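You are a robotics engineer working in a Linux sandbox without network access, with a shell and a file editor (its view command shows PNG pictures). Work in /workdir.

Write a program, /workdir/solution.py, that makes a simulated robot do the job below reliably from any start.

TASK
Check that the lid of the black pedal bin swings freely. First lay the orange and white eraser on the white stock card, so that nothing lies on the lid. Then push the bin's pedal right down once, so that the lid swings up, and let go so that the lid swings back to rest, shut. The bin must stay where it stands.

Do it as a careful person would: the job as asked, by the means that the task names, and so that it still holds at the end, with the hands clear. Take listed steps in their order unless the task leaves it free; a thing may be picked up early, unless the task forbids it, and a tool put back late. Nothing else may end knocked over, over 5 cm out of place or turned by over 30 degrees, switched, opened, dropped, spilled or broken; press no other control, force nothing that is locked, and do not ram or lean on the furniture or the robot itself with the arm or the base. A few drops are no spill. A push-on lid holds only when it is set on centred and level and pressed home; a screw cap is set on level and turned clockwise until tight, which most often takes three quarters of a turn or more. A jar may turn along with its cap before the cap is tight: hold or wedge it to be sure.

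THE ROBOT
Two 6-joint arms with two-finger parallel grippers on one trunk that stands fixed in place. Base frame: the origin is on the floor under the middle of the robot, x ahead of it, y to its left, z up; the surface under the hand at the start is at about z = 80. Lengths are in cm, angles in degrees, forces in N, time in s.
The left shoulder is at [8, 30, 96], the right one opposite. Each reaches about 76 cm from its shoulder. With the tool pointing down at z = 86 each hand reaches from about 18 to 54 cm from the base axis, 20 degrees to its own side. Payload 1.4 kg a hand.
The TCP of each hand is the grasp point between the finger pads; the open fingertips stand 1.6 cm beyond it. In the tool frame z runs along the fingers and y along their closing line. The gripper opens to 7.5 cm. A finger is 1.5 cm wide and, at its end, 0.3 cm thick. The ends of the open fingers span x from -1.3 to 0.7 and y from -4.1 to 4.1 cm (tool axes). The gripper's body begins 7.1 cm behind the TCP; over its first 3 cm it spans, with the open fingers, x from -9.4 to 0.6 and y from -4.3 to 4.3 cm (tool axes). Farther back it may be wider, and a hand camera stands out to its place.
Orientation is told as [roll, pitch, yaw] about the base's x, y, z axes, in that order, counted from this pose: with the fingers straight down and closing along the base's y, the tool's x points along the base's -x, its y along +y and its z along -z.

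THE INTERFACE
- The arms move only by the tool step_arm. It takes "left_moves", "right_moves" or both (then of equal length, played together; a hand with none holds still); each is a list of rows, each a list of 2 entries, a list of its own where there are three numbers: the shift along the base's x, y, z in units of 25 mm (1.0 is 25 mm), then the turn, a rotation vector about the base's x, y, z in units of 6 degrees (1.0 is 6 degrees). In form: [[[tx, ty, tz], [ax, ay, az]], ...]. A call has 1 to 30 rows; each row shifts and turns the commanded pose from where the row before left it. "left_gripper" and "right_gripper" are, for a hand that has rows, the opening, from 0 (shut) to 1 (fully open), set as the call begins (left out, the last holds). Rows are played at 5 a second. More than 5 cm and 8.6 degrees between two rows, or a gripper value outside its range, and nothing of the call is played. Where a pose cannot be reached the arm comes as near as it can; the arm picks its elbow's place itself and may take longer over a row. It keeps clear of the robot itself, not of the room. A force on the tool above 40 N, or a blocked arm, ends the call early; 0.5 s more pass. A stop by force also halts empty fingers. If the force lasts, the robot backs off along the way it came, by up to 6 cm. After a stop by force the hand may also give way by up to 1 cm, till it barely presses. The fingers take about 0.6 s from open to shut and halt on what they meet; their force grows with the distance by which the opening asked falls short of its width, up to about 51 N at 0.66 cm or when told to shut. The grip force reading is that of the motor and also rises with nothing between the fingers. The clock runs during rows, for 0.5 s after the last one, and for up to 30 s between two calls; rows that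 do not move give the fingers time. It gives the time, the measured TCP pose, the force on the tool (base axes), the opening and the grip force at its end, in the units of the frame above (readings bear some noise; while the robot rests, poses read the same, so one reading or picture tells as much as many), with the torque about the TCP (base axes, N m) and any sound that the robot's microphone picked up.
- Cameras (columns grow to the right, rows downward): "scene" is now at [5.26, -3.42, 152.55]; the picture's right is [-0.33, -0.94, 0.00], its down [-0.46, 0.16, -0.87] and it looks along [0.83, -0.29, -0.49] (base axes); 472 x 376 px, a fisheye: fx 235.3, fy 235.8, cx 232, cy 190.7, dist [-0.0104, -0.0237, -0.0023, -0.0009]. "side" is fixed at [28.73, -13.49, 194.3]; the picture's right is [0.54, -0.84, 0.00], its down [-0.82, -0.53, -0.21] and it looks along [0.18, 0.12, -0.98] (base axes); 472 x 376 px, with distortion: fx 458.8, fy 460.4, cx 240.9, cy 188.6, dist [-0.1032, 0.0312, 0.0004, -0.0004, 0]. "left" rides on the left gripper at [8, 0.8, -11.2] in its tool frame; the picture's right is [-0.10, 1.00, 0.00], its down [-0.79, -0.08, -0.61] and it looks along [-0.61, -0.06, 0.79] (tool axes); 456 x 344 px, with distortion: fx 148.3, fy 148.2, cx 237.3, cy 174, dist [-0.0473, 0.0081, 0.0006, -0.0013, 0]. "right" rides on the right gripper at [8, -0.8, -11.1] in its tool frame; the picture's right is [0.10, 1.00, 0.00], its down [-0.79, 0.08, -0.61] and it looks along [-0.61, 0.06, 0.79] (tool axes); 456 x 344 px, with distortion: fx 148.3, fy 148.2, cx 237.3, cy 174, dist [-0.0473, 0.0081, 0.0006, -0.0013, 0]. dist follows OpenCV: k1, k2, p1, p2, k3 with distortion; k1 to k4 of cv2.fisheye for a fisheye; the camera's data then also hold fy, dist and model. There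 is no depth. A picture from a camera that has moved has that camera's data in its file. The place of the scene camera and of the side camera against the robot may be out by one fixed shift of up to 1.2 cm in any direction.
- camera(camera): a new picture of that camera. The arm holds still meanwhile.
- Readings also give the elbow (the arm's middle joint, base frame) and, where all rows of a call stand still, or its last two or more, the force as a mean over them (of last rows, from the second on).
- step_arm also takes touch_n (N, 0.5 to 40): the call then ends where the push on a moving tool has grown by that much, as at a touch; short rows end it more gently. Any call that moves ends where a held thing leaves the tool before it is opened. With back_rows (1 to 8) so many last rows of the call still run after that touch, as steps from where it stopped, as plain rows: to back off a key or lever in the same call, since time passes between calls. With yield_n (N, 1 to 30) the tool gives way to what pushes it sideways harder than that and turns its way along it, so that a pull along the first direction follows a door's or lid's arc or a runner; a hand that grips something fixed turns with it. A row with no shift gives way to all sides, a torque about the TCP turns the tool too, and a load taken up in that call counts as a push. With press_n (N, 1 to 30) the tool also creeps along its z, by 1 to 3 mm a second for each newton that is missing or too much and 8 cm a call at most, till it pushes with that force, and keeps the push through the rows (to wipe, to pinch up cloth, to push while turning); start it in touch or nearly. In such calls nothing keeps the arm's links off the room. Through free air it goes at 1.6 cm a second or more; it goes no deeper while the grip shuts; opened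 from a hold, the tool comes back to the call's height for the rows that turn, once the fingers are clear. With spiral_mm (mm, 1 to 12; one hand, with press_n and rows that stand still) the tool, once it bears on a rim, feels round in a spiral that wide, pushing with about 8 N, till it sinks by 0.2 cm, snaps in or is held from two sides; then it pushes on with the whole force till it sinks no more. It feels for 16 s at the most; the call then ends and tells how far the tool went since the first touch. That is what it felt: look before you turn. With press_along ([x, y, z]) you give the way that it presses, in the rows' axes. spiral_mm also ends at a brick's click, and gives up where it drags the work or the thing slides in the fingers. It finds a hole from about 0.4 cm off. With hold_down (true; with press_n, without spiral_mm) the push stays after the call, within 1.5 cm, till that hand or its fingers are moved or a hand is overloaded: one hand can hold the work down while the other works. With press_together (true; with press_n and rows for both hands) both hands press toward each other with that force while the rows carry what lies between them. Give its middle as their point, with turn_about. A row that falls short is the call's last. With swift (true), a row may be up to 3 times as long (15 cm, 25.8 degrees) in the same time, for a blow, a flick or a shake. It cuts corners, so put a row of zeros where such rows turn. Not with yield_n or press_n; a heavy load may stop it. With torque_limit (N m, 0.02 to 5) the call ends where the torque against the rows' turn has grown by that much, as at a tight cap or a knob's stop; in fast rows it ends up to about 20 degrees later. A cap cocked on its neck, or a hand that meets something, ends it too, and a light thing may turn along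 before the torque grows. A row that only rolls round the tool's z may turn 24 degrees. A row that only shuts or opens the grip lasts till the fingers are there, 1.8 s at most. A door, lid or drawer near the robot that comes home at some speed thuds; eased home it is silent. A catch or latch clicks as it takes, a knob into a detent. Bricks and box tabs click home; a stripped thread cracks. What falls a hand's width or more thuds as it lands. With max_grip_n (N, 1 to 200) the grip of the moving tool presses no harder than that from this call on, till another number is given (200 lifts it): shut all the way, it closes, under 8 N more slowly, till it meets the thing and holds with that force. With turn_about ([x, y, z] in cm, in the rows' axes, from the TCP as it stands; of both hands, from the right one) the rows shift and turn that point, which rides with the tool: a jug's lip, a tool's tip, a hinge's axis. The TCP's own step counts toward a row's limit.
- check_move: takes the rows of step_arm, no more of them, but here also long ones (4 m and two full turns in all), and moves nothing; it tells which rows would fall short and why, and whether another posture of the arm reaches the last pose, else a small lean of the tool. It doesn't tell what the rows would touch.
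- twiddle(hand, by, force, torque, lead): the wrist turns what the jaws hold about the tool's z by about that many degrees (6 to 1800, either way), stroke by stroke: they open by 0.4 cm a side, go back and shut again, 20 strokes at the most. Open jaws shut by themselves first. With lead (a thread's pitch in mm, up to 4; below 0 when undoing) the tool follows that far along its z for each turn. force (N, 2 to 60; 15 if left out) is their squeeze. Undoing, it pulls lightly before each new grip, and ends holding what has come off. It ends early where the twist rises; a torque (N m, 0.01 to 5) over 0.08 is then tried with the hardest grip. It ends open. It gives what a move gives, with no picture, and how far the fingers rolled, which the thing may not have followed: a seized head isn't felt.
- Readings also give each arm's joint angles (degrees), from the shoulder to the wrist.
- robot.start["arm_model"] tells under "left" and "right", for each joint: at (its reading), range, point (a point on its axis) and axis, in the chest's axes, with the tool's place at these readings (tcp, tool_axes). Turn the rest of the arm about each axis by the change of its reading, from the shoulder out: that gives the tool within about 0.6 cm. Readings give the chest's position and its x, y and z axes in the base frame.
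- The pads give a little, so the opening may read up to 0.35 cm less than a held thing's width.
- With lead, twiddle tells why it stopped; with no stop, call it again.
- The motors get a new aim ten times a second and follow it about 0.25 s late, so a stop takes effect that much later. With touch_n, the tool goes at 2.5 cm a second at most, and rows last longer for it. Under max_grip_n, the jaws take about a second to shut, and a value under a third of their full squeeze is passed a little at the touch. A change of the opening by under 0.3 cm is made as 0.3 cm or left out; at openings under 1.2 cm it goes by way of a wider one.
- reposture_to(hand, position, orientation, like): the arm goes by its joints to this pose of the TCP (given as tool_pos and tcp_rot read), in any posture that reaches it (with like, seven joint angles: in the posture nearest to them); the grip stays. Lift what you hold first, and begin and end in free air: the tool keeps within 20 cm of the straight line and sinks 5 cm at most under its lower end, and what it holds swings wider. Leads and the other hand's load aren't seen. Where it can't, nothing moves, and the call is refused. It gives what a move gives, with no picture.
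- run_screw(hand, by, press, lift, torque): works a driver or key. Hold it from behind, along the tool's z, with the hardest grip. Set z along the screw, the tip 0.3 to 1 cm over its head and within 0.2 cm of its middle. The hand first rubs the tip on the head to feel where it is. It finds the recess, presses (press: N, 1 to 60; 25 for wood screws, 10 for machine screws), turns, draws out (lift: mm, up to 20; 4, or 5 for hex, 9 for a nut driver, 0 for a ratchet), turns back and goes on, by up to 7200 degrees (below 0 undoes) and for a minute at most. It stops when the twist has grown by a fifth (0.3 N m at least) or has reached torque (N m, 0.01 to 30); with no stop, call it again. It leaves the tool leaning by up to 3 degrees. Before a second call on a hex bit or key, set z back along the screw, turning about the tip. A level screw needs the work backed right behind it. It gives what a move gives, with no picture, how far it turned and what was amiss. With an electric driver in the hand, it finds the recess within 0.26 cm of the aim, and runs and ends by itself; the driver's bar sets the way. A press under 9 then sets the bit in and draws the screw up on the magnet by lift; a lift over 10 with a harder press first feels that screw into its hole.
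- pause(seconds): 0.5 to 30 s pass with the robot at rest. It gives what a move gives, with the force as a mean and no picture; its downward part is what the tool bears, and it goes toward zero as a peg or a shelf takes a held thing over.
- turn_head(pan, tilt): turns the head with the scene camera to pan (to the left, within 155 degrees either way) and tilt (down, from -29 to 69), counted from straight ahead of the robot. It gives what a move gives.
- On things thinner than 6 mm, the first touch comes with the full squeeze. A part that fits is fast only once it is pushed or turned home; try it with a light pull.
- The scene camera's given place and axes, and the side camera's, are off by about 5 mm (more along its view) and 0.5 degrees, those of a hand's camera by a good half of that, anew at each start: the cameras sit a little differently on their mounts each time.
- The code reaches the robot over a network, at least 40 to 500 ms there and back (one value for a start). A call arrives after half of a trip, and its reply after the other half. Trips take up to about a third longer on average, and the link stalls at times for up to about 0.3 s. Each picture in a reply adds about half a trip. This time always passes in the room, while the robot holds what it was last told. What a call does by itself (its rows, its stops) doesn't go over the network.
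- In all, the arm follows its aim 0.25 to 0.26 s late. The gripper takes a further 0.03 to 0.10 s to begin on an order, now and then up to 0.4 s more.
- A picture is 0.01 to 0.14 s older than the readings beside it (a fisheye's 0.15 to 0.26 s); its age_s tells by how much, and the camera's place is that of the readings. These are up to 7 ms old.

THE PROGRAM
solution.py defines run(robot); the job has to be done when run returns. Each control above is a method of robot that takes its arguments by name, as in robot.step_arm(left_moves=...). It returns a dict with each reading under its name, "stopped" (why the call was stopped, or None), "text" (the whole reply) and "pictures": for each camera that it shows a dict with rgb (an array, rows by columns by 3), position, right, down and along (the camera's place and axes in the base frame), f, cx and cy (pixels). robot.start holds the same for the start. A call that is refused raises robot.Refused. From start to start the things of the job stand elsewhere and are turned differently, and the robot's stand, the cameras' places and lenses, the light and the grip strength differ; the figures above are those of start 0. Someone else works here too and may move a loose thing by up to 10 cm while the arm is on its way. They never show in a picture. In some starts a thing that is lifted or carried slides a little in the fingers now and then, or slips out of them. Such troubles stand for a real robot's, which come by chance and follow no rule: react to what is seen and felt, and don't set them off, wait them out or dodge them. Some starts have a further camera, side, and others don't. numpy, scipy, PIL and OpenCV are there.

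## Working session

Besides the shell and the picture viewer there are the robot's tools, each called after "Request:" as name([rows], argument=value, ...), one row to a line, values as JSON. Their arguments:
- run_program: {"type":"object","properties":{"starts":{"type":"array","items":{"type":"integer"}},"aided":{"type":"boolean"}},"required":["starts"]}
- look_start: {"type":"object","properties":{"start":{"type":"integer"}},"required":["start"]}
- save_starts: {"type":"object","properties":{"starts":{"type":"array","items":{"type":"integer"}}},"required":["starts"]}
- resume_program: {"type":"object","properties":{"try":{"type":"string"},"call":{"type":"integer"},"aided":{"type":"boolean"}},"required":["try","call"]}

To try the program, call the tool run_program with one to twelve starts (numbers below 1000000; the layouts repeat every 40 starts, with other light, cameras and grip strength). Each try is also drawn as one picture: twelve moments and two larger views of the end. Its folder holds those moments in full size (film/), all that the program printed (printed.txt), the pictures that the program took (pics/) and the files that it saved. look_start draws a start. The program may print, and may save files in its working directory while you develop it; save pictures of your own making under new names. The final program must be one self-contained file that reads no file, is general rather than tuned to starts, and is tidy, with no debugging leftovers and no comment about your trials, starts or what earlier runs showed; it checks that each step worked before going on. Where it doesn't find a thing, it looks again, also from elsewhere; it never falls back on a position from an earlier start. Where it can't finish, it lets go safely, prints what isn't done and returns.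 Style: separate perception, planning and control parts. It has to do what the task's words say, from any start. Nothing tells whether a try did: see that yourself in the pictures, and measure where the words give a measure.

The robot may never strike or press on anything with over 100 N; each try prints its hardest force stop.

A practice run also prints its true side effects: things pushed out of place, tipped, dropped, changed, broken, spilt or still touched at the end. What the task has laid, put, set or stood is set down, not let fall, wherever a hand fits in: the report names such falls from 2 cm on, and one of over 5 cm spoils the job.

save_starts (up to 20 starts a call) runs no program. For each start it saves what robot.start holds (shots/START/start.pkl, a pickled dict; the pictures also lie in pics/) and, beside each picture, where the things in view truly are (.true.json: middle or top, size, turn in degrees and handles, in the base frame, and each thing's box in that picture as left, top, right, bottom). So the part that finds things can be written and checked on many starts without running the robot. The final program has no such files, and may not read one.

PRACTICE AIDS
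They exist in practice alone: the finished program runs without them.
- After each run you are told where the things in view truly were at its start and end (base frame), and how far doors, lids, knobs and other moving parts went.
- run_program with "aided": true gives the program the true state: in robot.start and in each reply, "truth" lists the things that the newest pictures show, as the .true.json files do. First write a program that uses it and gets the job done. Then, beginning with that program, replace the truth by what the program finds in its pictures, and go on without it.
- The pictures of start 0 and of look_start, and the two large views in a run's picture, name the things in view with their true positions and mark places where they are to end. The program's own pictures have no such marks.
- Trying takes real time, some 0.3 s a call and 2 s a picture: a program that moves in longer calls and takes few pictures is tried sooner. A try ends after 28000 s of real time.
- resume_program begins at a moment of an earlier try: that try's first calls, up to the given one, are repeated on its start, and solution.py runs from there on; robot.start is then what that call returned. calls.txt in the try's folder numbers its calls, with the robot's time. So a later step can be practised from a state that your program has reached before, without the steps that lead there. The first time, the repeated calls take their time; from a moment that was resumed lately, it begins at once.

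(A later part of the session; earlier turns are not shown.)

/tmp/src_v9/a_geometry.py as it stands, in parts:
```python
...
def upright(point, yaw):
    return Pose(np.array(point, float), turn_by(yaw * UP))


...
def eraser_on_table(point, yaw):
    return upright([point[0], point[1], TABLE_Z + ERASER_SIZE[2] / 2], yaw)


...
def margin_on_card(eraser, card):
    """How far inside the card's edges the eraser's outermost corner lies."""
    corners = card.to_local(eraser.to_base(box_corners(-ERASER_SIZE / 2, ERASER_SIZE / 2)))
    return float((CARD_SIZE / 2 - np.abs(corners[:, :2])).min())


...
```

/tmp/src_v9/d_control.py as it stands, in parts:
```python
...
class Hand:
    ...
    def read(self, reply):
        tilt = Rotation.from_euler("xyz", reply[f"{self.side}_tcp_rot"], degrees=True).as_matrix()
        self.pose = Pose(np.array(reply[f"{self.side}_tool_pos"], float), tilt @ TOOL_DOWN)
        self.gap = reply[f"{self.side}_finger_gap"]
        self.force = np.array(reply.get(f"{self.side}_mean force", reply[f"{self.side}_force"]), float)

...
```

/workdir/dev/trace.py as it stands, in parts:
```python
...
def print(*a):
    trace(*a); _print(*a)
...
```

View /workdir/view/ends.png

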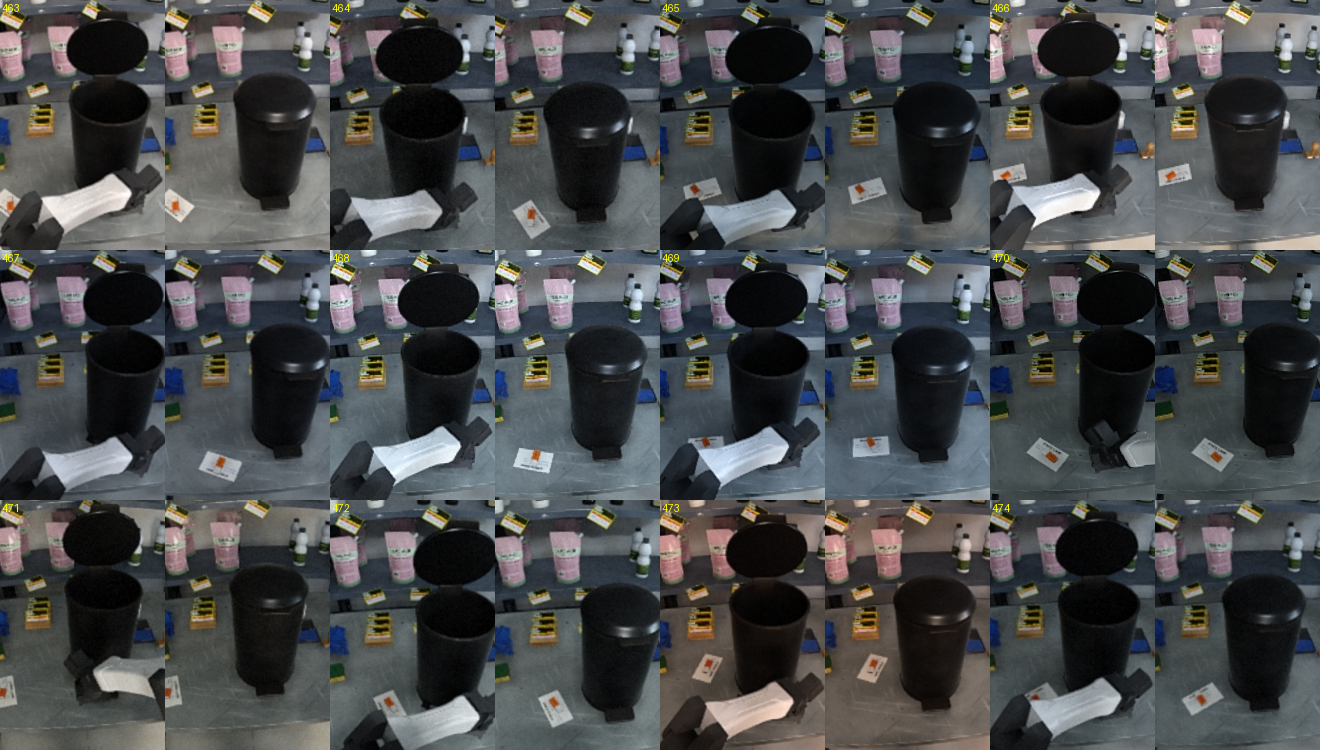

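Request:
run_program(starts=[475,476,477,478,479,480,481,482,483,484,485,486])

```text
start 475: the program ran to its end; ended at 196 s after 126 calls; force stops 0; side effects: none; picture: runs/042_start475/film.png
truly, at the start (base frame, cm): eraser middle [55.4, -10.4, 119.5], turned 148.0 degrees; stock card middle [40.9, 10.7, 80.0], turned 62.0 degrees; pedal middle [41.5, -10.0, 83.9], turned to -0.0 degrees (shut 0.0, open 6.0); sponge middle [63.0, 33.0, 81.6]; pedal bin middle [55.0, -10.0, 97.2], turned -90.0 degrees; rubber stamp middle [63.0, -38.0, 83.9], turned -90.0 degrees; spray bottle middle [62.5, 48.0, 93.5], turned -70.0 degrees; ink pad middle [72.0, -29.0, 80.8], turned -90.0 degrees; spray bottle trigger middle [61.2, 51.4, 102.5], turned to -0.0 degrees (shut 0.0, open 20.0); pedal bin lid middle [54.9, -10.0, 116.3], turned to -0.0 degrees (shut 0.0, open 94.0); microfibre cloth middle [81.2, 37.7, 81.9], its own corners [[85.3, 48.1, 80.3], [90.8, 35.3, 80.3], [73.9, 30.5, 80.3], [81.5, 43.3, 84.5]], 32% lying open; price card middle [80.3, 15.0, 84.4], turned -90.0 degrees; label roll middle [83.0, -29.0, 83.1], turned -90.0 degrees; print key middle [71.2, -61.6, 85.2], slid to -0.0 (shut 0.0, open 0.3)
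truly, at the end (base frame, cm): eraser middle [41.8, 10.2, 80.7], turned 150.0 degrees; stock card middle [42.2, 9.5, 80.0], turned 61.0 degrees; pedal middle [41.5, -10.0, 83.9], turned to -0.0 degrees (shut 0.0, open 6.0); spray bottle trigger middle [61.2, 51.4, 102.5], turned to -0.0 degrees (shut 0.0, open 20.0); spray bottle middle [62.5, 48.0, 93.5], turned -70.0 degrees; rubber stamp middle [63.0, -38.0, 83.9], turned -90.0 degrees; sponge middle [63.0, 33.0, 81.6]; pedal bin middle [55.0, -10.0, 97.2], turned -90.0 degrees; pedal bin lid middle [54.9, -10.0, 116.3], turned to -0.0 degrees (shut 0.0, open 94.0); ink pad middle [72.0, -29.0, 80.8], turned -90.0 degrees
truly, parts that move: pedal turns from 0 (shut) to 6 (open) degrees: -0 at the start, -0 to 6.5 on the way, -0 at the end; spray bottle trigger turns from 0 (shut) to 20 (open) degrees: -0 at the start, -0 to -0 on the way, -0 at the end; pedal bin lid turns from 0 (shut) to 94 (open) degrees: -0 at the start, -0 to 29.7 on the way, -0 at the end; print key slides from 0 (shut) to 3 (open) mm: -0 at the start, -0 to -0 on the way, -0 at the end
Done: the eraser lies on the card, and the lid swung up and fell shut again.

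start 476: the program ran to its end; ended at 145 s after 89 calls; force stops 0; side effects: none; picture: runs/042_start476/film.png
truly, at the start (base frame, cm): eraser middle [60.6, -11.2, 119.5], turned 69.0 degrees; stock card middle [42.3, 14.7, 80.0], turned 120.0 degrees; pedal middle [46.5, -10.0, 83.9], turned to -0.0 degrees (shut 0.0, open 6.0); pedal bin middle [60.0, -10.0, 97.2], turned -90.0 degrees; sponge middle [68.0, 33.0, 81.6]; rubber stamp middle [68.0, -38.0, 83.9], turned -90.0 degrees; spray bottle middle [67.5, 48.0, 93.5], turned -70.0 degrees; ink pad middle [77.0, -29.0, 80.8], turned -90.0 degrees; spray bottle trigger middle [66.2, 51.4, 102.5], turned to -0.0 degrees (shut 0.0, open 20.0); pedal bin lid middle [59.9, -10.0, 116.3], turned to -0.0 degrees (shut 0.0, open 94.0)
truly, at the end (base frame, cm): eraser middle [41.8, 13.8, 80.7], turned 69.0 degrees; stock card middle [42.3, 14.7, 80.0], turned 120.0 degrees; pedal middle [46.5, -10.0, 83.9], turned to -0.0 degrees (shut 0.0, open 6.0); spray bottle trigger middle [66.2, 51.4, 102.5], turned to -0.0 degrees (shut 0.0, open 20.0); spray bottle middle [67.5, 48.0, 93.5], turned -70.0 degrees; rubber stamp middle [68.0, -38.0, 83.9], turned -90.0 degrees; sponge middle [68.0, 33.0, 81.6]; pedal bin middle [60.0, -10.0, 97.2], turned -90.0 degrees; pedal bin lid middle [59.9, -10.0, 116.3], turned to -0.0 degrees (shut 0.0, open 94.0)
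truly, parts that move: pedal turns from 0 (shut) to 6 (open) degrees: -0 at the start, -0 to 6.5 on the way, -0 at the end; spray bottle trigger turns from 0 (shut) to 20 (open) degrees: -0 at the start, -0 to -0 on the way, -0 at the end; pedal bin lid turns from 0 (shut) to 94 (open) degrees: -0 at the start, -0 to 46.3 on the way, -0 at the end
Done: the eraser lies on the card, and the lid swung up and fell shut again.

start 477: the program ran to its end; ended at 270 s after 173 calls; force stops 0; side effects: none; picture: runs/042_start477/film.png
truly, at the start (base frame, cm): eraser middle [56.8, -10.2, 119.5], turned -133.0 degrees; stock card middle [42.5, 12.7, 80.0], turned 87.0 degrees; pedal middle [41.5, -10.0, 83.9], turned to -0.0 degrees (shut 0.0, open 6.0); sponge middle [63.0, 33.0, 81.6]; rubber stamp middle [63.0, -38.0, 83.9], turned -90.0 degrees; pedal bin middle [55.0, -10.0, 97.2], turned -90.0 degrees; spray bottle middle [62.5, 48.0, 93.5], turned -70.0 degrees; ink pad middle [72.0, -29.0, 80.8], turned -90.0 degrees; spray bottle trigger middle [61.2, 51.4, 102.5], turned to -0.0 degrees (shut 0.0, open 20.0); pedal bin lid middle [54.9, -10.0, 116.3], turned to -0.0 degrees (shut 0.0, open 94.0); microfibre cloth middle [81.2, 37.7, 81.9], its own corners [[85.3, 48.1, 80.3], [90.8, 35.3, 80.3], [73.9, 30.5, 80.3], [81.5, 43.3, 84.5]], 32% lying open; price card middle [80.3, 15.0, 84.4], turned -90.0 degrees; label roll middle [83.0, -29.0, 83.1], turned -90.0 degrees; print key middle [71.2, -61.6, 85.2], slid to -0.0 (shut 0.0, open 0.3)
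truly, at the end (base frame, cm): eraser middle [42.2, 13.3, 80.7], turned 112.0 degrees; stock card middle [42.5, 12.7, 80.0], turned 87.0 degrees; pedal middle [41.5, -10.0, 83.9], turned to -0.0 degrees (shut 0.0, open 6.0); spray bottle trigger middle [61.2, 51.4, 102.5], turned to -0.0 degrees (shut 0.0, open 20.0); spray bottle middle [62.5, 48.0, 93.5], turned -70.0 degrees; rubber stamp middle [63.0, -38.0, 83.9], turned -90.0 degrees; sponge middle [63.0, 33.0, 81.6]; pedal bin middle [55.0, -10.0, 97.2], turned -90.0 degrees; pedal bin lid middle [54.9, -10.0, 116.3], turned to -0.0 degrees (shut 0.0, open 94.0); ink pad middle [72.0, -29.0, 80.8], turned -90.0 degrees
truly, parts that move: pedal turns from 0 (shut) to 6 (open) degrees: -0 at the start, -0 to 6.5 on the way, -0 at the end; spray bottle trigger turns from 0 (shut) to 20 (open) degrees: -0 at the start, -0 to -0 on the way, -0 at the end; pedal bin lid turns from 0 (shut) to 94 (open) degrees: -0 at the start, -0 to 36.9 on the way, -0 at the end; print key slides from 0 (shut) to 3 (open) mm: -0 at the start, -0 to -0 on the way, -0 at the end
Trying again: the right arm stopped: stopped in row 5 (right hand): the held thing left the tool; the commanded pose is now the measured one.
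Trying again: the left arm stopped: stopped in row 9 (left hand): the held thing left the tool; the commanded pose is now the measured one.
Done: the eraser lies on the card, and the lid swung up and fell shut again.

start 478: the program ran to its end; ended at 206 s after 105 calls; force stops 0; side effects: none; picture: runs/042_start478/film.png
truly, at the start (base frame, cm): eraser middle [55.2, -13.7, 119.3], turned 3.0 degrees; stock card middle [45.6, 23.7, 80.0], turned 65.0 degrees; pedal middle [41.5, -10.0, 83.9], turned to -0.0 degrees (shut 0.0, open 6.0); sponge middle [63.0, 33.0, 81.6]; pedal bin middle [55.0, -10.0, 97.2], turned -90.0 degrees; rubber stamp middle [63.0, -38.0, 83.9], turned -90.0 degrees; spray bottle middle [62.5, 48.0, 93.5], turned -70.0 degrees; ink pad middle [72.0, -29.0, 80.8], turned -90.0 degrees; spray bottle trigger middle [61.2, 51.4, 102.5], turned to -0.0 degrees (shut 0.0, open 20.0); pedal bin lid middle [54.9, -10.0, 116.3], turned to -0.0 degrees (shut 0.0, open 94.0); microfibre cloth middle [81.2, 37.7, 81.9], its own corners [[85.3, 48.1, 80.3], [90.8, 35.3, 80.3], [73.9, 30.5, 80.3], [81.5, 43.3, 84.5]], 32% lying open; label roll middle [83.0, -29.0, 83.1], turned -90.0 degrees; price card middle [80.3, 15.0, 84.4], turned -90.0 degrees; print key middle [71.2, -61.6, 85.2], slid to -0.0 (shut 0.0, open 0.3)
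truly, at the end (base frame, cm): eraser middle [76.3, -22.2, 81.2], turned -42.0 degrees; stock card middle [45.6, 23.7, 80.0], turned 65.0 degrees; pedal middle [41.5, -10.0, 83.9], turned to -0.0 degrees (shut 0.0, open 6.0); spray bottle trigger middle [61.2, 51.4, 102.5], turned to -0.0 degrees (shut 0.0, open 20.0); spray bottle middle [62.5, 48.0, 93.5], turned -70.0 degrees; rubber stamp middle [63.0, -38.0, 83.9], turned -90.0 degrees; sponge middle [63.0, 33.0, 81.6]; pedal bin middle [55.0, -10.0, 97.2], turned -90.0 degrees; pedal bin lid middle [54.9, -10.0, 116.3], turned to -0.0 degrees (shut 0.0, open 94.0); ink pad middle [72.0, -29.0, 80.8], turned -90.0 degrees
truly, parts that move: pedal turns from 0 (shut) to 6 (open) degrees: -0 at the start, -0 to -0 on the way, -0 at the end; spray bottle trigger turns from 0 (shut) to 20 (open) degrees: -0 at the start, -0 to -0 on the way, -0 at the end; pedal bin lid turns from 0 (shut) to 94 (open) degrees: -0 at the start, -0 to -0 on the way, -0 at the end; print key slides from 0 (shut) to 3 (open) mm: -0 at the start, -0 to -0 on the way, -0 at the end; label station lid turns from 0 (shut) to 105 (open) degrees: -0 at the start, -0 to -0 on the way, -0 at the end
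Trying again: the fingers shut to 0.0 cm, which isn't the eraser.
Trying again: no arm reaches the eraser.
Trying again: no arm reaches the eraser.
Trying again: no arm reaches the eraser.
Not done: lay the eraser on the card; push the pedal right down and let go; see the lid shut and the eraser in place (no arm reaches the eraser).

start 479: the program ran to its end; ended at 135 s after 86 calls; force stops 0; side effects: none; picture: runs/042_start479/film.png
truly, at the start (base frame, cm): eraser middle [60.8, -16.9, 119.4], turned 147.0 degrees; stock card middle [49.7, 13.5, 80.0], turned 104.0 degrees; pedal middle [46.5, -15.0, 83.9], turned to -0.0 degrees (shut 0.0, open 6.0); pedal bin middle [60.0, -15.0, 97.2], turned -90.0 degrees; sponge middle [68.0, 28.0, 81.6]; spray bottle middle [67.5, 43.0, 93.5], turned -70.0 degrees; rubber stamp middle [68.0, -43.0, 83.9], turned -90.0 degrees; spray bottle trigger middle [66.2, 46.4, 102.5], turned to -0.0 degrees (shut 0.0, open 20.0); ink pad middle [77.0, -34.0, 80.8], turned -90.0 degrees; pedal bin lid middle [59.9, -15.0, 116.3], turned to -0.0 degrees (shut 0.0, open 94.0)
truly, at the end (base frame, cm): eraser middle [49.2, 14.1, 80.7], turned 125.0 degrees; stock card middle [49.7, 13.5, 80.0], turned 104.0 degrees; pedal middle [46.5, -15.0, 83.9], turned to -0.0 degrees (shut 0.0, open 6.0); spray bottle trigger middle [66.2, 46.4, 102.5], turned to -0.0 degrees (shut 0.0, open 20.0); spray bottle middle [67.5, 43.0, 93.5], turned -70.0 degrees; pedal bin middle [60.0, -15.0, 97.2], turned -90.0 degrees; pedal bin lid middle [59.9, -15.0, 116.3], turned to -0.0 degrees (shut 0.0, open 94.0); rubber stamp middle [68.0, -43.0, 83.9], turned -90.0 degrees; sponge middle [68.0, 28.0, 81.6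]
truly, parts that move: pedal turns from 0 (shut) to 6 (open) degrees: -0 at the start, -0 to 6.5 on the way, -0 at the end; spray bottle trigger turns from 0 (shut) to 20 (open) degrees: -0 at the start, -0 to -0 on the way, -0 at the end; pedal bin lid turns from 0 (shut) to 94 (open) degrees: -0 at the start, -0 to 33 on the way, -0 at the end
Done: the eraser lies on the card, and the lid swung up and fell shut again.

start 480: the program ran to its end; ended at 166 s after 110 calls; force stops 0; side effects: none; picture: runs/042_start480/film.png
truly, at the start (base frame, cm): eraser middle [58.0, -8.6, 119.4], turned 155.0 degrees; stock card middle [57.1, 16.0, 80.0], turned -111.0 degrees; pedal middle [46.5, -10.0, 83.9], turned to -0.0 degrees (shut 0.0, open 6.0); pedal bin middle [60.0, -10.0, 97.2], turned -90.0 degrees; sponge middle [68.0, 33.0, 81.6]; rubber stamp middle [68.0, -38.0, 83.9], turned -90.0 degrees; spray bottle middle [67.5, 48.0, 93.5], turned -70.0 degrees; ink pad middle [77.0, -29.0, 80.8], turned -90.0 degrees; spray bottle trigger middle [66.2, 51.4, 102.5], turned to -0.0 degrees (shut 0.0, open 20.0); pedal bin lid middle [59.9, -10.0, 116.3], turned to -0.0 degrees (shut 0.0, open 94.0)
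truly, at the end (base frame, cm): eraser middle [56.8, 16.0, 80.7], turned 166.0 degrees; stock card middle [57.0, 16.0, 80.0], turned -111.0 degrees; pedal middle [46.5, -10.0, 83.9], turned to -0.0 degrees (shut 0.0, open 6.0); spray bottle trigger middle [66.2, 51.4, 102.5], turned to -0.0 degrees (shut 0.0, open 20.0); spray bottle middle [67.5, 48.0, 93.5], turned -70.0 degrees; rubber stamp middle [68.0, -38.0, 83.9], turned -90.0 degrees; sponge middle [68.0, 33.0, 81.6]; pedal bin middle [60.0, -10.0, 97.2], turned -90.0 degrees; pedal bin lid middle [59.9, -10.0, 116.3], turned to -0.0 degrees (shut 0.0, open 94.0)
truly, parts that move: pedal turns from 0 (shut) to 6 (open) degrees: -0 at the start, -0 to 6.5 on the way, -0 at the end; spray bottle trigger turns from 0 (shut) to 20 (open) degrees: -0 at the start, -0 to -0 on the way, -0 at the end; pedal bin lid turns from 0 (shut) to 94 (open) degrees: -0 at the start, -0 to 29.6 on the way, -0 at the end
Trying again: the fingers didn't get down beside the eraser.
Done: the eraser lies on the card, and the lid swung up and fell shut again.

start 481: the program ran to its end; ended at 165 s after 92 calls; force stops 0; side effects: none; picture: runs/042_start481/film.png
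truly, at the start (base frame, cm): eraser middle [55.2, -12.3, 119.4], turned 71.0 degrees; stock card middle [36.8, 18.3, 80.0], turned -140.0 degrees; pedal middle [41.5, -10.0, 83.9], turned to -0.0 degrees (shut 0.0, open 6.0); sponge middle [63.0, 33.0, 81.6]; pedal bin middle [55.0, -10.0, 97.2], turned -90.0 degrees; rubber stamp middle [63.0, -38.0, 83.9], turned -90.0 degrees; spray bottle middle [62.5, 48.0, 93.5], turned -70.0 degrees; ink pad middle [72.0, -29.0, 80.8], turned -90.0 degrees; spray bottle trigger middle [61.2, 51.4, 102.5], turned to -0.0 degrees (shut 0.0, open 20.0); pedal bin lid middle [54.9, -10.0, 116.3], turned to -0.0 degrees (shut 0.0, open 94.0); microfibre cloth middle [81.2, 37.7, 81.9], its own corners [[85.3, 48.1, 80.3], [90.8, 35.3, 80.3], [73.9, 30.5, 80.3], [81.5, 43.3, 84.5]], 32% lying open; price card middle [80.3, 15.0, 84.4], turned -90.0 degrees; label roll middle [83.0, -29.0, 83.1], turned -90.0 degrees
truly, at the end (base frame, cm): eraser middle [37.0, 18.7, 80.7], turned 59.0 degrees; stock card middle [36.7, 18.2, 80.0], turned -140.0 degrees; pedal middle [41.5, -10.0, 83.9], turned to -0.0 degrees (shut 0.0, open 6.0); spray bottle trigger middle [61.2, 51.4, 102.5], turned to -0.0 degrees (shut 0.0, open 20.0); spray bottle middle [62.5, 48.0, 93.5], turned -70.0 degrees; rubber stamp middle [63.0, -38.0, 83.9], turned -90.0 degrees; sponge middle [63.0, 33.0, 81.6]; pedal bin middle [55.0, -10.0, 97.2], turned -90.0 degrees; pedal bin lid middle [54.9, -10.0, 116.3], turned to -0.0 degrees (shut 0.0, open 94.0); ink pad middle [72.0, -29.0, 80.8], turned -90.0 degrees
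truly, parts that move: pedal turns from 0 (shut) to 6 (open) degrees: -0 at the start, -0 to 6.5 on the way, -0 at the end; spray bottle trigger turns from 0 (shut) to 20 (open) degrees: -0 at the start, -0 to -0 on the way, -0 at the end; pedal bin lid turns from 0 (shut) to 94 (open) degrees: -0 at the start, -0 to 42.7 on the way, -0 at the end
Done: the eraser lies on the card, and the lid swung up and fell shut again.

start 482: the program ran to its end; ended at 144 s after 87 calls; force stops 0; side effects: none; picture: runs/042_start482/film.png
truly, at the start (base frame, cm): eraser middle [51.7, -17.8, 119.4], turned 1.0 degrees; stock card middle [32.7, 2.3, 80.0], turned -180.0 degrees; pedal middle [36.5, -15.0, 83.9], turned to -0.0 degrees (shut 0.0, open 6.0); sponge middle [58.0, 28.0, 81.6]; spray bottle middle [57.5, 43.0, 93.5], turned -70.0 degrees; pedal bin middle [50.0, -15.0, 97.2], turned -90.0 degrees; spray bottle trigger middle [56.2, 46.4, 102.5], turned to -0.0 degrees (shut 0.0, open 20.0); rubber stamp middle [58.0, -43.0, 83.9], turned -90.0 degrees; ink pad middle [67.0, -34.0, 80.8], turned -90.0 degrees; microfibre cloth middle [76.2, 32.7, 81.9], its own corners [[80.3, 43.1, 80.3], [85.8, 30.3, 80.3], [68.9, 25.5, 80.3], [76.5, 38.3, 84.5]], 32% lying open; pedal bin lid middle [49.9, -15.0, 116.3], turned to -0.0 degrees (shut 0.0, open 94.0); price card middle [75.3, 10.0, 84.4], turned -90.0 degrees
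truly, at the end (base frame, cm): eraser middle [32.7, 1.6, 80.7], turned 17.0 degrees; stock card middle [32.8, 1.9, 80.0], turned -180.0 degrees; pedal middle [36.5, -15.0, 83.9], turned to -0.0 degrees (shut 0.0, open 6.0); spray bottle trigger middle [56.2, 46.4, 102.5], turned to -0.0 degrees (shut 0.0, open 20.0); spray bottle middle [57.5, 43.0, 93.5], turned -70.0 degrees; rubber stamp middle [58.0, -43.0, 83.9], turned -90.0 degrees; pedal bin middle [50.0, -15.0, 97.2], turned -90.0 degrees; sponge middle [58.0, 28.0, 81.6]; pedal bin lid middle [49.9, -15.0, 116.3], turned to -0.0 degrees (shut 0.0, open 94.0); ink pad middle [67.0, -34.0, 80.8], turned -90.0 degrees
truly, parts that move: pedal turns from 0 (shut) to 6 (open) degrees: -0 at the start, -0 to 6.5 on the way, -0 at the end; spray bottle trigger turns from 0 (shut) to 20 (open) degrees: -0 at the start, -0 to -0 on the way, -0 at the end; pedal bin lid turns from 0 (shut) to 94 (open) degrees: -0 at the start, -0 to 68.2 on the way, -0 at the end
Done: the eraser lies on the card, and the lid swung up and fell shut again.

start 483: the program ran to its end; ended at 137 s after 86 calls; force stops 0; side effects: none; picture: runs/042_start483/film.png
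truly, at the start (base frame, cm): eraser middle [61.3, -7.9, 119.4], turned 156.0 degrees; stock card middle [49.5, 20.6, 80.0], turned -105.0 degrees; pedal middle [46.5, -5.0, 83.9], turned to -0.0 degrees (shut 0.0, open 6.0); rubber stamp middle [68.0, -33.0, 83.9], turned -90.0 degrees; sponge middle [68.0, 38.0, 81.6]; pedal bin middle [60.0, -5.0, 97.2], turned -90.0 degrees; spray bottle middle [67.5, 53.0, 93.5], turned -70.0 degrees; ink pad middle [77.0, -24.0, 80.8], turned -90.0 degrees; spray bottle trigger middle [66.2, 56.4, 102.5], turned to -0.0 degrees (shut 0.0, open 20.0); pedal bin lid middle [59.9, -5.0, 116.3], turned to -0.0 degrees (shut 0.0, open 94.0)
truly, at the end (base frame, cm): eraser middle [48.8, 17.8, 80.7], turned 136.0 degrees; stock card middle [49.7, 20.5, 80.0], turned -105.0 degrees; pedal middle [46.5, -5.0, 83.9], turned to -0.0 degrees (shut 0.0, open 6.0); spray bottle trigger middle [66.2, 56.4, 102.5], turned to -0.0 degrees (shut 0.0, open 20.0); spray bottle middle [67.5, 53.0, 93.5], turned -70.0 degrees; rubber stamp middle [68.0, -33.0, 83.9], turned -90.0 degrees; sponge middle [68.0, 38.0, 81.6]
truly, parts that move: pedal turns from 0 (shut) to 6 (open) degrees: -0 at the start, -0 to 6.5 on the way, -0 at the end; spray bottle trigger turns from 0 (shut) to 20 (open) degrees: -0 at the start, -0 to -0 on the way, -0 at the end; pedal bin lid turns from 0 (shut) to 94 (open) degrees: -0 at the start, -0 to 40.8 on the way, -0 at the end
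Done: the eraser lies on the card, and the lid swung up and fell shut again.

start 484: the program ran to its end; ended at 213 s after 130 calls; force stops 0; side effects: none; picture: runs/042_start484/film.png
truly, at the start (base frame, cm): eraser middle [54.7, -12.1, 119.4], turned -77.0 degrees; stock card middle [57.4, 18.9, 80.0], turned -9.0 degrees; pedal middle [41.5, -10.0, 83.9], turned to -0.0 degrees (shut 0.0, open 6.0); sponge middle [63.0, 33.0, 81.6]; pedal bin middle [55.0, -10.0, 97.2], turned -90.0 degrees; rubber stamp middle [63.0, -38.0, 83.9], turned -90.0 degrees; spray bottle middle [62.5, 48.0, 93.5], turned -70.0 degrees; ink pad middle [72.0, -29.0, 80.8], turned -90.0 degrees; spray bottle trigger middle [61.2, 51.4, 102.5], turned to -0.0 degrees (shut 0.0, open 20.0); pedal bin lid middle [54.9, -10.0, 116.3], turned to -0.0 degrees (shut 0.0, open 94.0); microfibre cloth middle [81.2, 37.7, 81.9], its own corners [[85.3, 48.1, 80.3], [90.8, 35.3, 80.3], [73.9, 30.5, 80.3], [81.5, 43.3, 84.5]], 32% lying open; price card middle [80.3, 15.0, 84.4], turned -90.0 degrees; label roll middle [83.0, -29.0, 83.1], turned -90.0 degrees; print key middle [71.2, -61.6, 85.2], slid to -0.0 (shut 0.0, open 0.3)
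truly, at the end (base frame, cm): eraser middle [58.6, 18.8, 80.7], turned 169.0 degrees; stock card middle [57.4, 18.9, 80.0], turned -9.0 degrees; pedal middle [41.5, -10.0, 83.9], turned to -0.0 degrees (shut 0.0, open 6.0); spray bottle trigger middle [61.2, 51.4, 102.5], turned to -0.0 degrees (shut 0.0, open 20.0); spray bottle middle [62.5, 48.0, 93.5], turned -70.0 degrees; rubber stamp middle [63.0, -38.0, 83.9], turned -90.0 degrees; sponge middle [63.0, 33.0, 81.6]; pedal bin middle [55.0, -10.0, 97.2], turned -90.0 degrees; pedal bin lid middle [54.9, -10.0, 116.3], turned to -0.0 degrees (shut 0.0, open 94.0); ink pad middle [72.0, -29.0, 80.8], turned -90.0 degrees
truly, parts that move: pedal turns from 0 (shut) to 6 (open) degrees: -0 at the start, -0 to 6.5 on the way, -0 at the end; spray bottle trigger turns from 0 (shut) to 20 (open) degrees: -0 at the start, -0 to -0 on the way, -0 at the end; pedal bin lid turns from 0 (shut) to 94 (open) degrees: -0 at the start, -0 to 39.3 on the way, -0 at the end; print key slides from 0 (shut) to 3 (open) mm: -0 at the start, -0 to -0 on the way, -0 at the end
Done: the eraser lies on the card, and the lid swung up and fell shut again.

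start 485: the program ran to its end; ended at 183 s after 99 calls; force stops 0; side effects: none; picture: runs/042_start485/film.png
truly, at the start (base frame, cm): eraser middle [54.7, -7.4, 119.4], turned 127.0 degrees; stock card middle [53.2, 17.5, 80.0], turned 36.0 degrees; pedal middle [41.5, -10.0, 83.9], turned to -0.0 degrees (shut 0.0, open 6.0); sponge middle [63.0, 33.0, 81.6]; rubber stamp middle [63.0, -38.0, 83.9], turned -90.0 degrees; pedal bin middle [55.0, -10.0, 97.2], turned -90.0 degrees; spray bottle middle [62.5, 48.0, 93.5], turned -70.0 degrees; ink pad middle [72.0, -29.0, 80.8], turned -90.0 degrees; spray bottle trigger middle [61.2, 51.4, 102.5], turned to -0.0 degrees (shut 0.0, open 20.0); pedal bin lid middle [54.9, -10.0, 116.3], turned to -0.0 degrees (shut 0.0, open 94.0); microfibre cloth middle [81.2, 37.7, 81.9], its own corners [[85.3, 48.1, 80.3], [90.8, 35.3, 80.3], [73.9, 30.5, 80.3], [81.5, 43.3, 84.5]], 32% lying open; label roll middle [83.0, -29.0, 83.1], turned -90.0 degrees; price card middle [80.3, 15.0, 84.4], turned -90.0 degrees; print key middle [71.2, -61.6, 85.2], slid to -0.0 (shut 0.0, open 0.3)
truly, at the end (base frame, cm): eraser middle [53.5, 17.7, 80.7], turned -175.0 degrees; stock card middle [53.2, 17.8, 80.0], turned 36.0 degrees; pedal middle [41.5, -10.0, 83.9], turned to -0.0 degrees (shut 0.0, open 6.0); spray bottle trigger middle [61.2, 51.4, 102.5], turned to -0.0 degrees (shut 0.0, open 20.0); spray bottle middle [62.5, 48.0, 93.5], turned -70.0 degrees; rubber stamp middle [63.0, -38.0, 83.9], turned -90.0 degrees; sponge middle [63.0, 33.0, 81.6]; pedal bin middle [55.0, -10.0, 97.2], turned -90.0 degrees; pedal bin lid middle [54.9, -10.0, 116.3], turned to -0.0 degrees (shut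 0.0, open 94.0); ink pad middle [72.0, -29.0, 80.8], turned -90.0 degrees
truly, parts that move: pedal turns from 0 (shut) to 6 (open) degrees: -0 at the start, -0 to 6.5 on the way, -0 at the end; spray bottle trigger turns from 0 (shut) to 20 (open) degrees: -0 at the start, -0 to -0 on the way, -0 at the end; pedal bin lid turns from 0 (shut) to 94 (open) degrees: -0 at the start, -0 to 42 on the way, -0 at the end; print key slides from 0 (shut) to 3 (open) mm: -0 at the start, -0 to -0 on the way, -0 at the end
Trying again: the eraser isn't where it was.
Done: the eraser lies on the card, and the lid swung up and fell shut again.

start 486: the program ran to its end; ended at 144 s after 87 calls; force stops 0; side effects: none; picture: runs/042_start486/film.png
truly, at the start (base frame, cm): eraser middle [53.0, -11.5, 119.4], turned 176.0 degrees; stock card middle [36.3, 8.3, 80.0], turned 92.0 degrees; pedal middle [41.5, -10.0, 83.9], turned to -0.0 degrees (shut 0.0, open 6.0); sponge middle [63.0, 33.0, 81.6]; pedal bin middle [55.0, -10.0, 97.2], turned -90.0 degrees; rubber stamp middle [63.0, -38.0, 83.9], turned -90.0 degrees; spray bottle middle [62.5, 48.0, 93.5], turned -70.0 degrees; ink pad middle [72.0, -29.0, 80.8], turned -90.0 degrees; spray bottle trigger middle [61.2, 51.4, 102.5], turned to -0.0 degrees (shut 0.0, open 20.0); pedal bin lid middle [54.9, -10.0, 116.3], turned to -0.0 degrees (shut 0.0, open 94.0); microfibre cloth middle [81.2, 37.7, 81.9], its own corners [[85.3, 48.1, 80.3], [90.8, 35.3, 80.3], [73.9, 30.5, 80.3], [81.5, 43.3, 84.5]], 32% lying open; price card middle [80.3, 15.0, 84.4], turned -90.0 degrees; label roll middle [83.0, -29.0, 83.1], turned -90.0 degrees; print key middle [71.2, -61.6, 85.2], slid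 to -0.0 (shut 0.0, open 0.3)
truly, at the end (base frame, cm): eraser middle [35.9, 8.3, 80.7], turned -106.0 degrees; stock card middle [36.2, 8.3, 80.0], turned 92.0 degrees; pedal middle [41.5, -10.0, 83.9], turned to -0.0 degrees (shut 0.0, open 6.0); spray bottle trigger middle [61.2, 51.4, 102.5], turned to -0.0 degrees (shut 0.0, open 20.0); spray bottle middle [62.5, 48.0, 93.5], turned -70.0 degrees; rubber stamp middle [63.0, -38.0, 83.9], turned -90.0 degrees; sponge middle [63.0, 33.0, 81.6]; pedal bin middle [55.0, -10.0, 97.2], turned -90.0 degrees; pedal bin lid middle [54.9, -10.0, 116.3], turned to -0.0 degrees (shut 0.0, open 94.0); ink pad middle [72.0, -29.0, 80.8], turned -90.0 degrees
truly, parts that move: pedal turns from 0 (shut) to 6 (open) degrees: -0 at the start, -0 to 6.5 on the way, -0 at the end; spray bottle trigger turns from 0 (shut) to 20 (open) degrees: -0 at the start, -0 to -0 on the way, -0 at the end; pedal bin lid turns from 0 (shut) to 94 (open) degrees: -0 at the start, -0 to 36.4 on the way, -0 at the end; print key slides from 0 (shut) to 3 (open) mm: -0 at the start, -0 to -0 on the way, -0 at the end
Done: the eraser lies on the card, and the lid swung up and fell shut again.
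```

```bash
cd /workdir; ls; ls runs | tail -30; cmp solution.py /tmp/solution_041.py && echo same; cat tools/ends.py; cat tools/env.py; cat tools/build.sh
```

```text
dev
pics
runs
shots
solution.py
src
start0
tools
view
039_start4
039_start7
040_start13
040_start2
040_start21
040_start5
041_start463
041_start464
041_start465
041_start466
041_start467
041_start468
041_start469
041_start470
041_start471
041_start472
041_start473
041_start474
042_start475
042_start476
042_start477
042_start478
042_start479
042_start480
042_start481
042_start482
042_start483
042_start484
042_start485
042_start486
same
import sys,glob
from PIL import Image, ImageDraw
ds=sorted(glob.glob(f'runs/{sys.argv[1]}'))
W=Image.new('RGB',(4*330,((len(ds)+3)//4)*250))
for i,d in enumerate(ds):
    s=sorted(glob.glob(d+'/pics/*_scene.png'))
    for j,f in enumerate((s[-3],s[-1])):
        im=Image.open(f); w,h=im.size
        W.paste(im.crop((int(w*.3),int(h*.14),int(w*.3)+165,int(h*.14)+250)),((i%4)*330+j*165,(i//4)*250))
    ImageDraw.Draw(W).text(((i%4)*330+2,(i//4)*250+2),d.split('start')[1],fill=(255,255,0))
W.save('view/ends.png')
import os; os.environ['OMP_NUM_THREADS']=os.environ['OPENBLAS_NUM_THREADS']='1'
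import sys,pickle,glob,time,json; sys.path[:0]=['dev','tools']
for f in ['src/a_geometry.py']+sorted(glob.glob('src/b_*.py'))+['src/c_planning.py','src/c_planning2.py']: exec(compile(open(f).read(),f,'exec'))
np.set_printoptions(precision=2,suppress=True,linewidth=170)
def logs(pat,cam=None,tag=None):
    for f in sorted(glob.glob(f'runs/{pat}/log.pkl')):
        for i,l in enumerate(pickle.load(open(f,'rb'))):
            if 'hands' in l and (cam is None or l['cam'] in cam) and (tag is None or l['tag'] in tag): l['id']=f.split('/')[1]+f':{i}'; yield l
def unflat(x):
    if isinstance(x,list): return [unflat(y) for y in x]
    if isinstance(x,tuple): return Pose(*x[1:]) if x[0]=='P' else Hold(*x[1:]) if x[0]=='H' else Scene(*map(unflat,x[1:]))
    return x
def view_of(l):
    B=[h[3] for h in l['hands'].values()]
    for p,R,gap,_ in l['hands'].values(): B.append(ArmModel.finger_balls(Pose(p,R),gap))
    v=View(l['pic'],(np.vstack([b[0] for b in B]),np.concatenate([b[1] for b in B])))
    return v.shifted(v.pose.R@l.get('mounts',{}).get(l['cam'],np.zeros(3)))
def true_scene(t):
    b=t['pedal bin']['centre']; B=upright([b[0],b[1],80],t['pedal bin']['yaw']-90); e=t['eraser']; c=t['stock card']; p=np.array(e['centre'])
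    return Scene(B,upright(c['centre'],c['yaw']),eraser_on_lid(B,p,e['yaw']+180) if p[2]>100 else eraser_on_table(p,e['yaw']+180))
def draw(l,v,items,sc=2,box=None,g=0.6,text=''):
    rgb=l['pic']['rgb']; x0,y0,x1,y1=box or (0,0,rgb.shape[1],rgb.shape[0])
    pad=cv2.copyMakeBorder((rgb*(0.6+0.4*v.open[...,None])).astype(np.uint8),200,200,200,200,0)
    im=cv2.resize((255*(pad[y0+200:y1+200,x0+200:x1+200,::-1]/255.)**g).astype(np.uint8),None,fx=sc,fy=sc,interpolation=cv2.INTER_CUBIC)
    for solids,pose,col in items:
        if pose is None: continue
        for u in (Outline.of(solids,pose,v).in_picture(v,pose)[0]-[x0,y0]+0.5)*sc-0.5:
            if np.abs(u).max()<4000: cv2.circle(im,tuple(int(round(a*8)) for a in u),8,col,-1,cv2.LINE_AA,3)
    cv2.putText(im,text or l['id'],(3,12),0,0.45,(0,255,255),1)
    return im
def sheet(ims,nc,out='view/g.png'):
    H=max(i.shape[0] for i in ims);W=max(i.shape[1] for i in ims)
    ims=[cv2.copyMakeBorder(i,0,H-i.shape[0],0,W-i.shape[1],0) for i in ims]
    while len(ims)%nc: ims.append(ims[0]*0)
    cv2.imwrite(out,np.vstack([np.hstack(ims[i:i+nc]) for i in range(0,len(ims),nc)]))
#!/bin/bash
# build.sh dev|hook|final
cd /workdir
S="src/a_geometry.py src/b_*.py src/c_planning.py src/c_planning2.py src/d_control.py src/e_job.py"
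case $1 in
 dev) cat $S dev/trace.py;;
 hook) cat $S dev/trace.py dev/hook.py;;
 final) cat $S;;
esac > solution.py
python3 -c "import runpy; runpy.run_path('solution.py')"
```

```bash
cd /workdir; ls runs/042_start478 runs/042_start478/film runs/042_start478/pics; cat runs/042_start478/printed.txt; cat runs/042_start478/calls.txt | cut -c1-220
```

```text
runs/042_start478:
calls.txt
film
film.png
pics
printed.txt
solution.py

runs/042_start478/film:
00_0s.png
01_14s.png
02_39s.png
03_59s.png
04_75s.png
05_87s.png
06_107s.png
07_120s.png
08_145s.png
09_156s.png
10_187s.png
11_206s.png

runs/042_start478/pics:
000_left.json
000_left.png
000_right.json
000_right.png
000_scene.json
000_scene.png
000_side.json
000_side.png
006_scene.json
006_scene.png
007_scene.json
007_scene.png
008_side.json
008_side.png
010_right.json
010_right.png
011_scene.json
011_scene.png
012_side.json
012_side.png
014_right.json
014_right.png
017_right.json
017_right.png
020_scene.json
020_scene.png
021_side.json
021_side.png
037_scene.json
037_scene.png
038_side.json
038_side.png
042_scene.json
042_scene.png
046_scene.json
046_scene.png
050_scene.json
050_scene.png
053_left.json
053_left.png
057_right.json
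057_right.png
062_scene.json
062_scene.png
063_side.json
063_side.png
067_scene.json
067_scene.png
070_scene.json
070_scene.png
073_scene.json
073_scene.png
075_left.json
075_left.png
079_right.json
079_right.png
084_scene.json
084_scene.png
085_side.json
085_side.png
089_scene.json
089_scene.png
092_scene.json
092_scene.png
095_scene.json
095_scene.png
097_left.json
097_left.png
101_right.json
101_right.png
105_scene.json
105_scene.png
106_side.json
106_side.png
109_scene.json
109_scene.png
112_scene.json
112_scene.png
115_scene.json
115_scene.png
117_left.json
117_left.png
121_right.json
121_right.png
Trying again: the fingers shut to 0.0 cm, which isn't the eraser.
Trying again: no arm reaches the eraser.
Trying again: no arm reaches the eraser.
Trying again: no arm reaches the eraser.
Not done: lay the eraser on the card; push the pedal right down and let go; see the lid shut and the eraser in place (no arm reaches the eraser).
1 3.3 s step_arm
2 6.1 s step_arm
3 7.4 s turn_head
4 8.7 s pause
5 9.0 s camera
6 14.2 s camera
7 14.6 s camera
8 18.2 s step_arm
9 18.5 s camera
10 21.5 s camera
11 22.0 s camera
12 24.8 s step_arm
13 25.0 s camera
14 28.5 s step_arm
15 28.8 s camera
16 31.7 s step_arm
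17 32.9 s step_arm
18 33.2 s camera
19 33.6 s camera
20 35.2 s step_arm
21 36.4 s step_arm
22 37.7 s step_arm
23 38.9 s step_arm
24 40.1 s step_arm
25 41.3 s step_arm
26 46.8 s step_arm
27 48.5 s pause
28 49.9 s step_arm
29 51.7 s pause
30 54.5 s step_arm
31 58.6 s step_arm
32 58.8 s camera
33 62.4 s camera
34 67.4 s turn_head
35 68.7 s pause
36 68.9 s camera
37 73.6 s turn_head
38 74.9 s pause
39 75.2 s camera
40 79.7 s turn_head
41 80.9 s pause
42 81.2 s camera
43 87.4 s step_arm
44 87.7 s camera
45 91.3 s step_arm
46 93.9 s step_arm
47 94.2 s camera
48 97.3 s step_arm
49 98.8 s turn_head
50 100.1 s pause
51 100.4 s camera
52 103.2 s camera
53 107.1 s turn_head
54 108.4 s pause
55 108.7 s camera
56 112.7 s turn_head
57 114.0 s pause
58 114.3 s camera
59 118.2 s turn_head
60 119.4 s pause
61 119.8 s camera
62 125.2 s step_arm
63 125.5 s camera
64 129.0 s step_arm
65 131.7 s step_arm
66 131.9 s camera
67 135.0 s step_arm
68 136.5 s turn_head
69 137.8 s pause
70 138.1 s camera
71 140.4 s camera
72 144.2 s turn_head
73 145.4 s pause
74 145.8 s camera
75 149.6 s turn_head
76 150.9 s pause
77 151.1 s camera
78 154.8 s turn_head
79 156.1 s pause
80 156.3 s camera
81 161.4 s step_arm
82 161.7 s camera
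83 165.2 s step_arm
84 167.8 s step_arm
85 168.1 s camera
86 171.1 s step_arm
87 172.6 s turn_head
88 173.9 s pause
89 174.1 s camera
90 176.3 s camera
91 179.9 s turn_head
92 181.1 s pause
93 181.4 s camera
94 185.0 s turn_head
95 186.3 s pause
96 186.6 s camera
97 190.0 s turn_head
98 191.2 s pause
99 191.5 s camera
100 196.7 s step_arm
101 196.9 s camera
102 200.4 s step_arm
103 203.1 s step_arm
104 203.3 s camera
105 206.3 s step_arm
```

View /workdir/runs/042_start478/film.png

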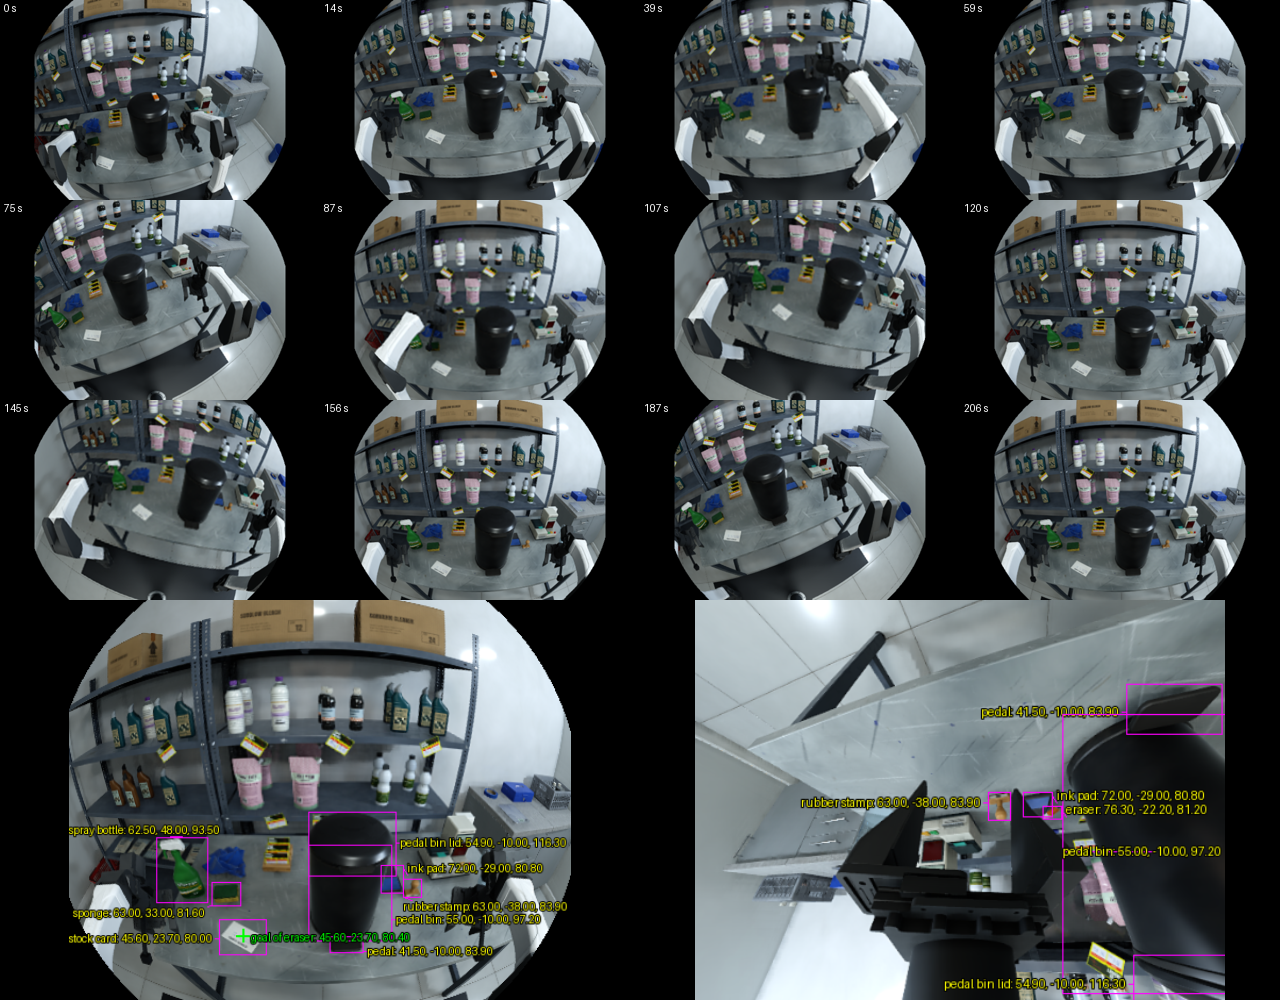

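```bash
cd /workdir; python3 tools/ends.py '042_*'; python3 - <<'E'
exec(open('tools/env.py').read())
print(margin_on_card(eraser_on_table(np.array([48.8,17.8,81.2]),136), upright([49.7,20.5,80],-105)))
E
```

```text
0.38486650371354036
```

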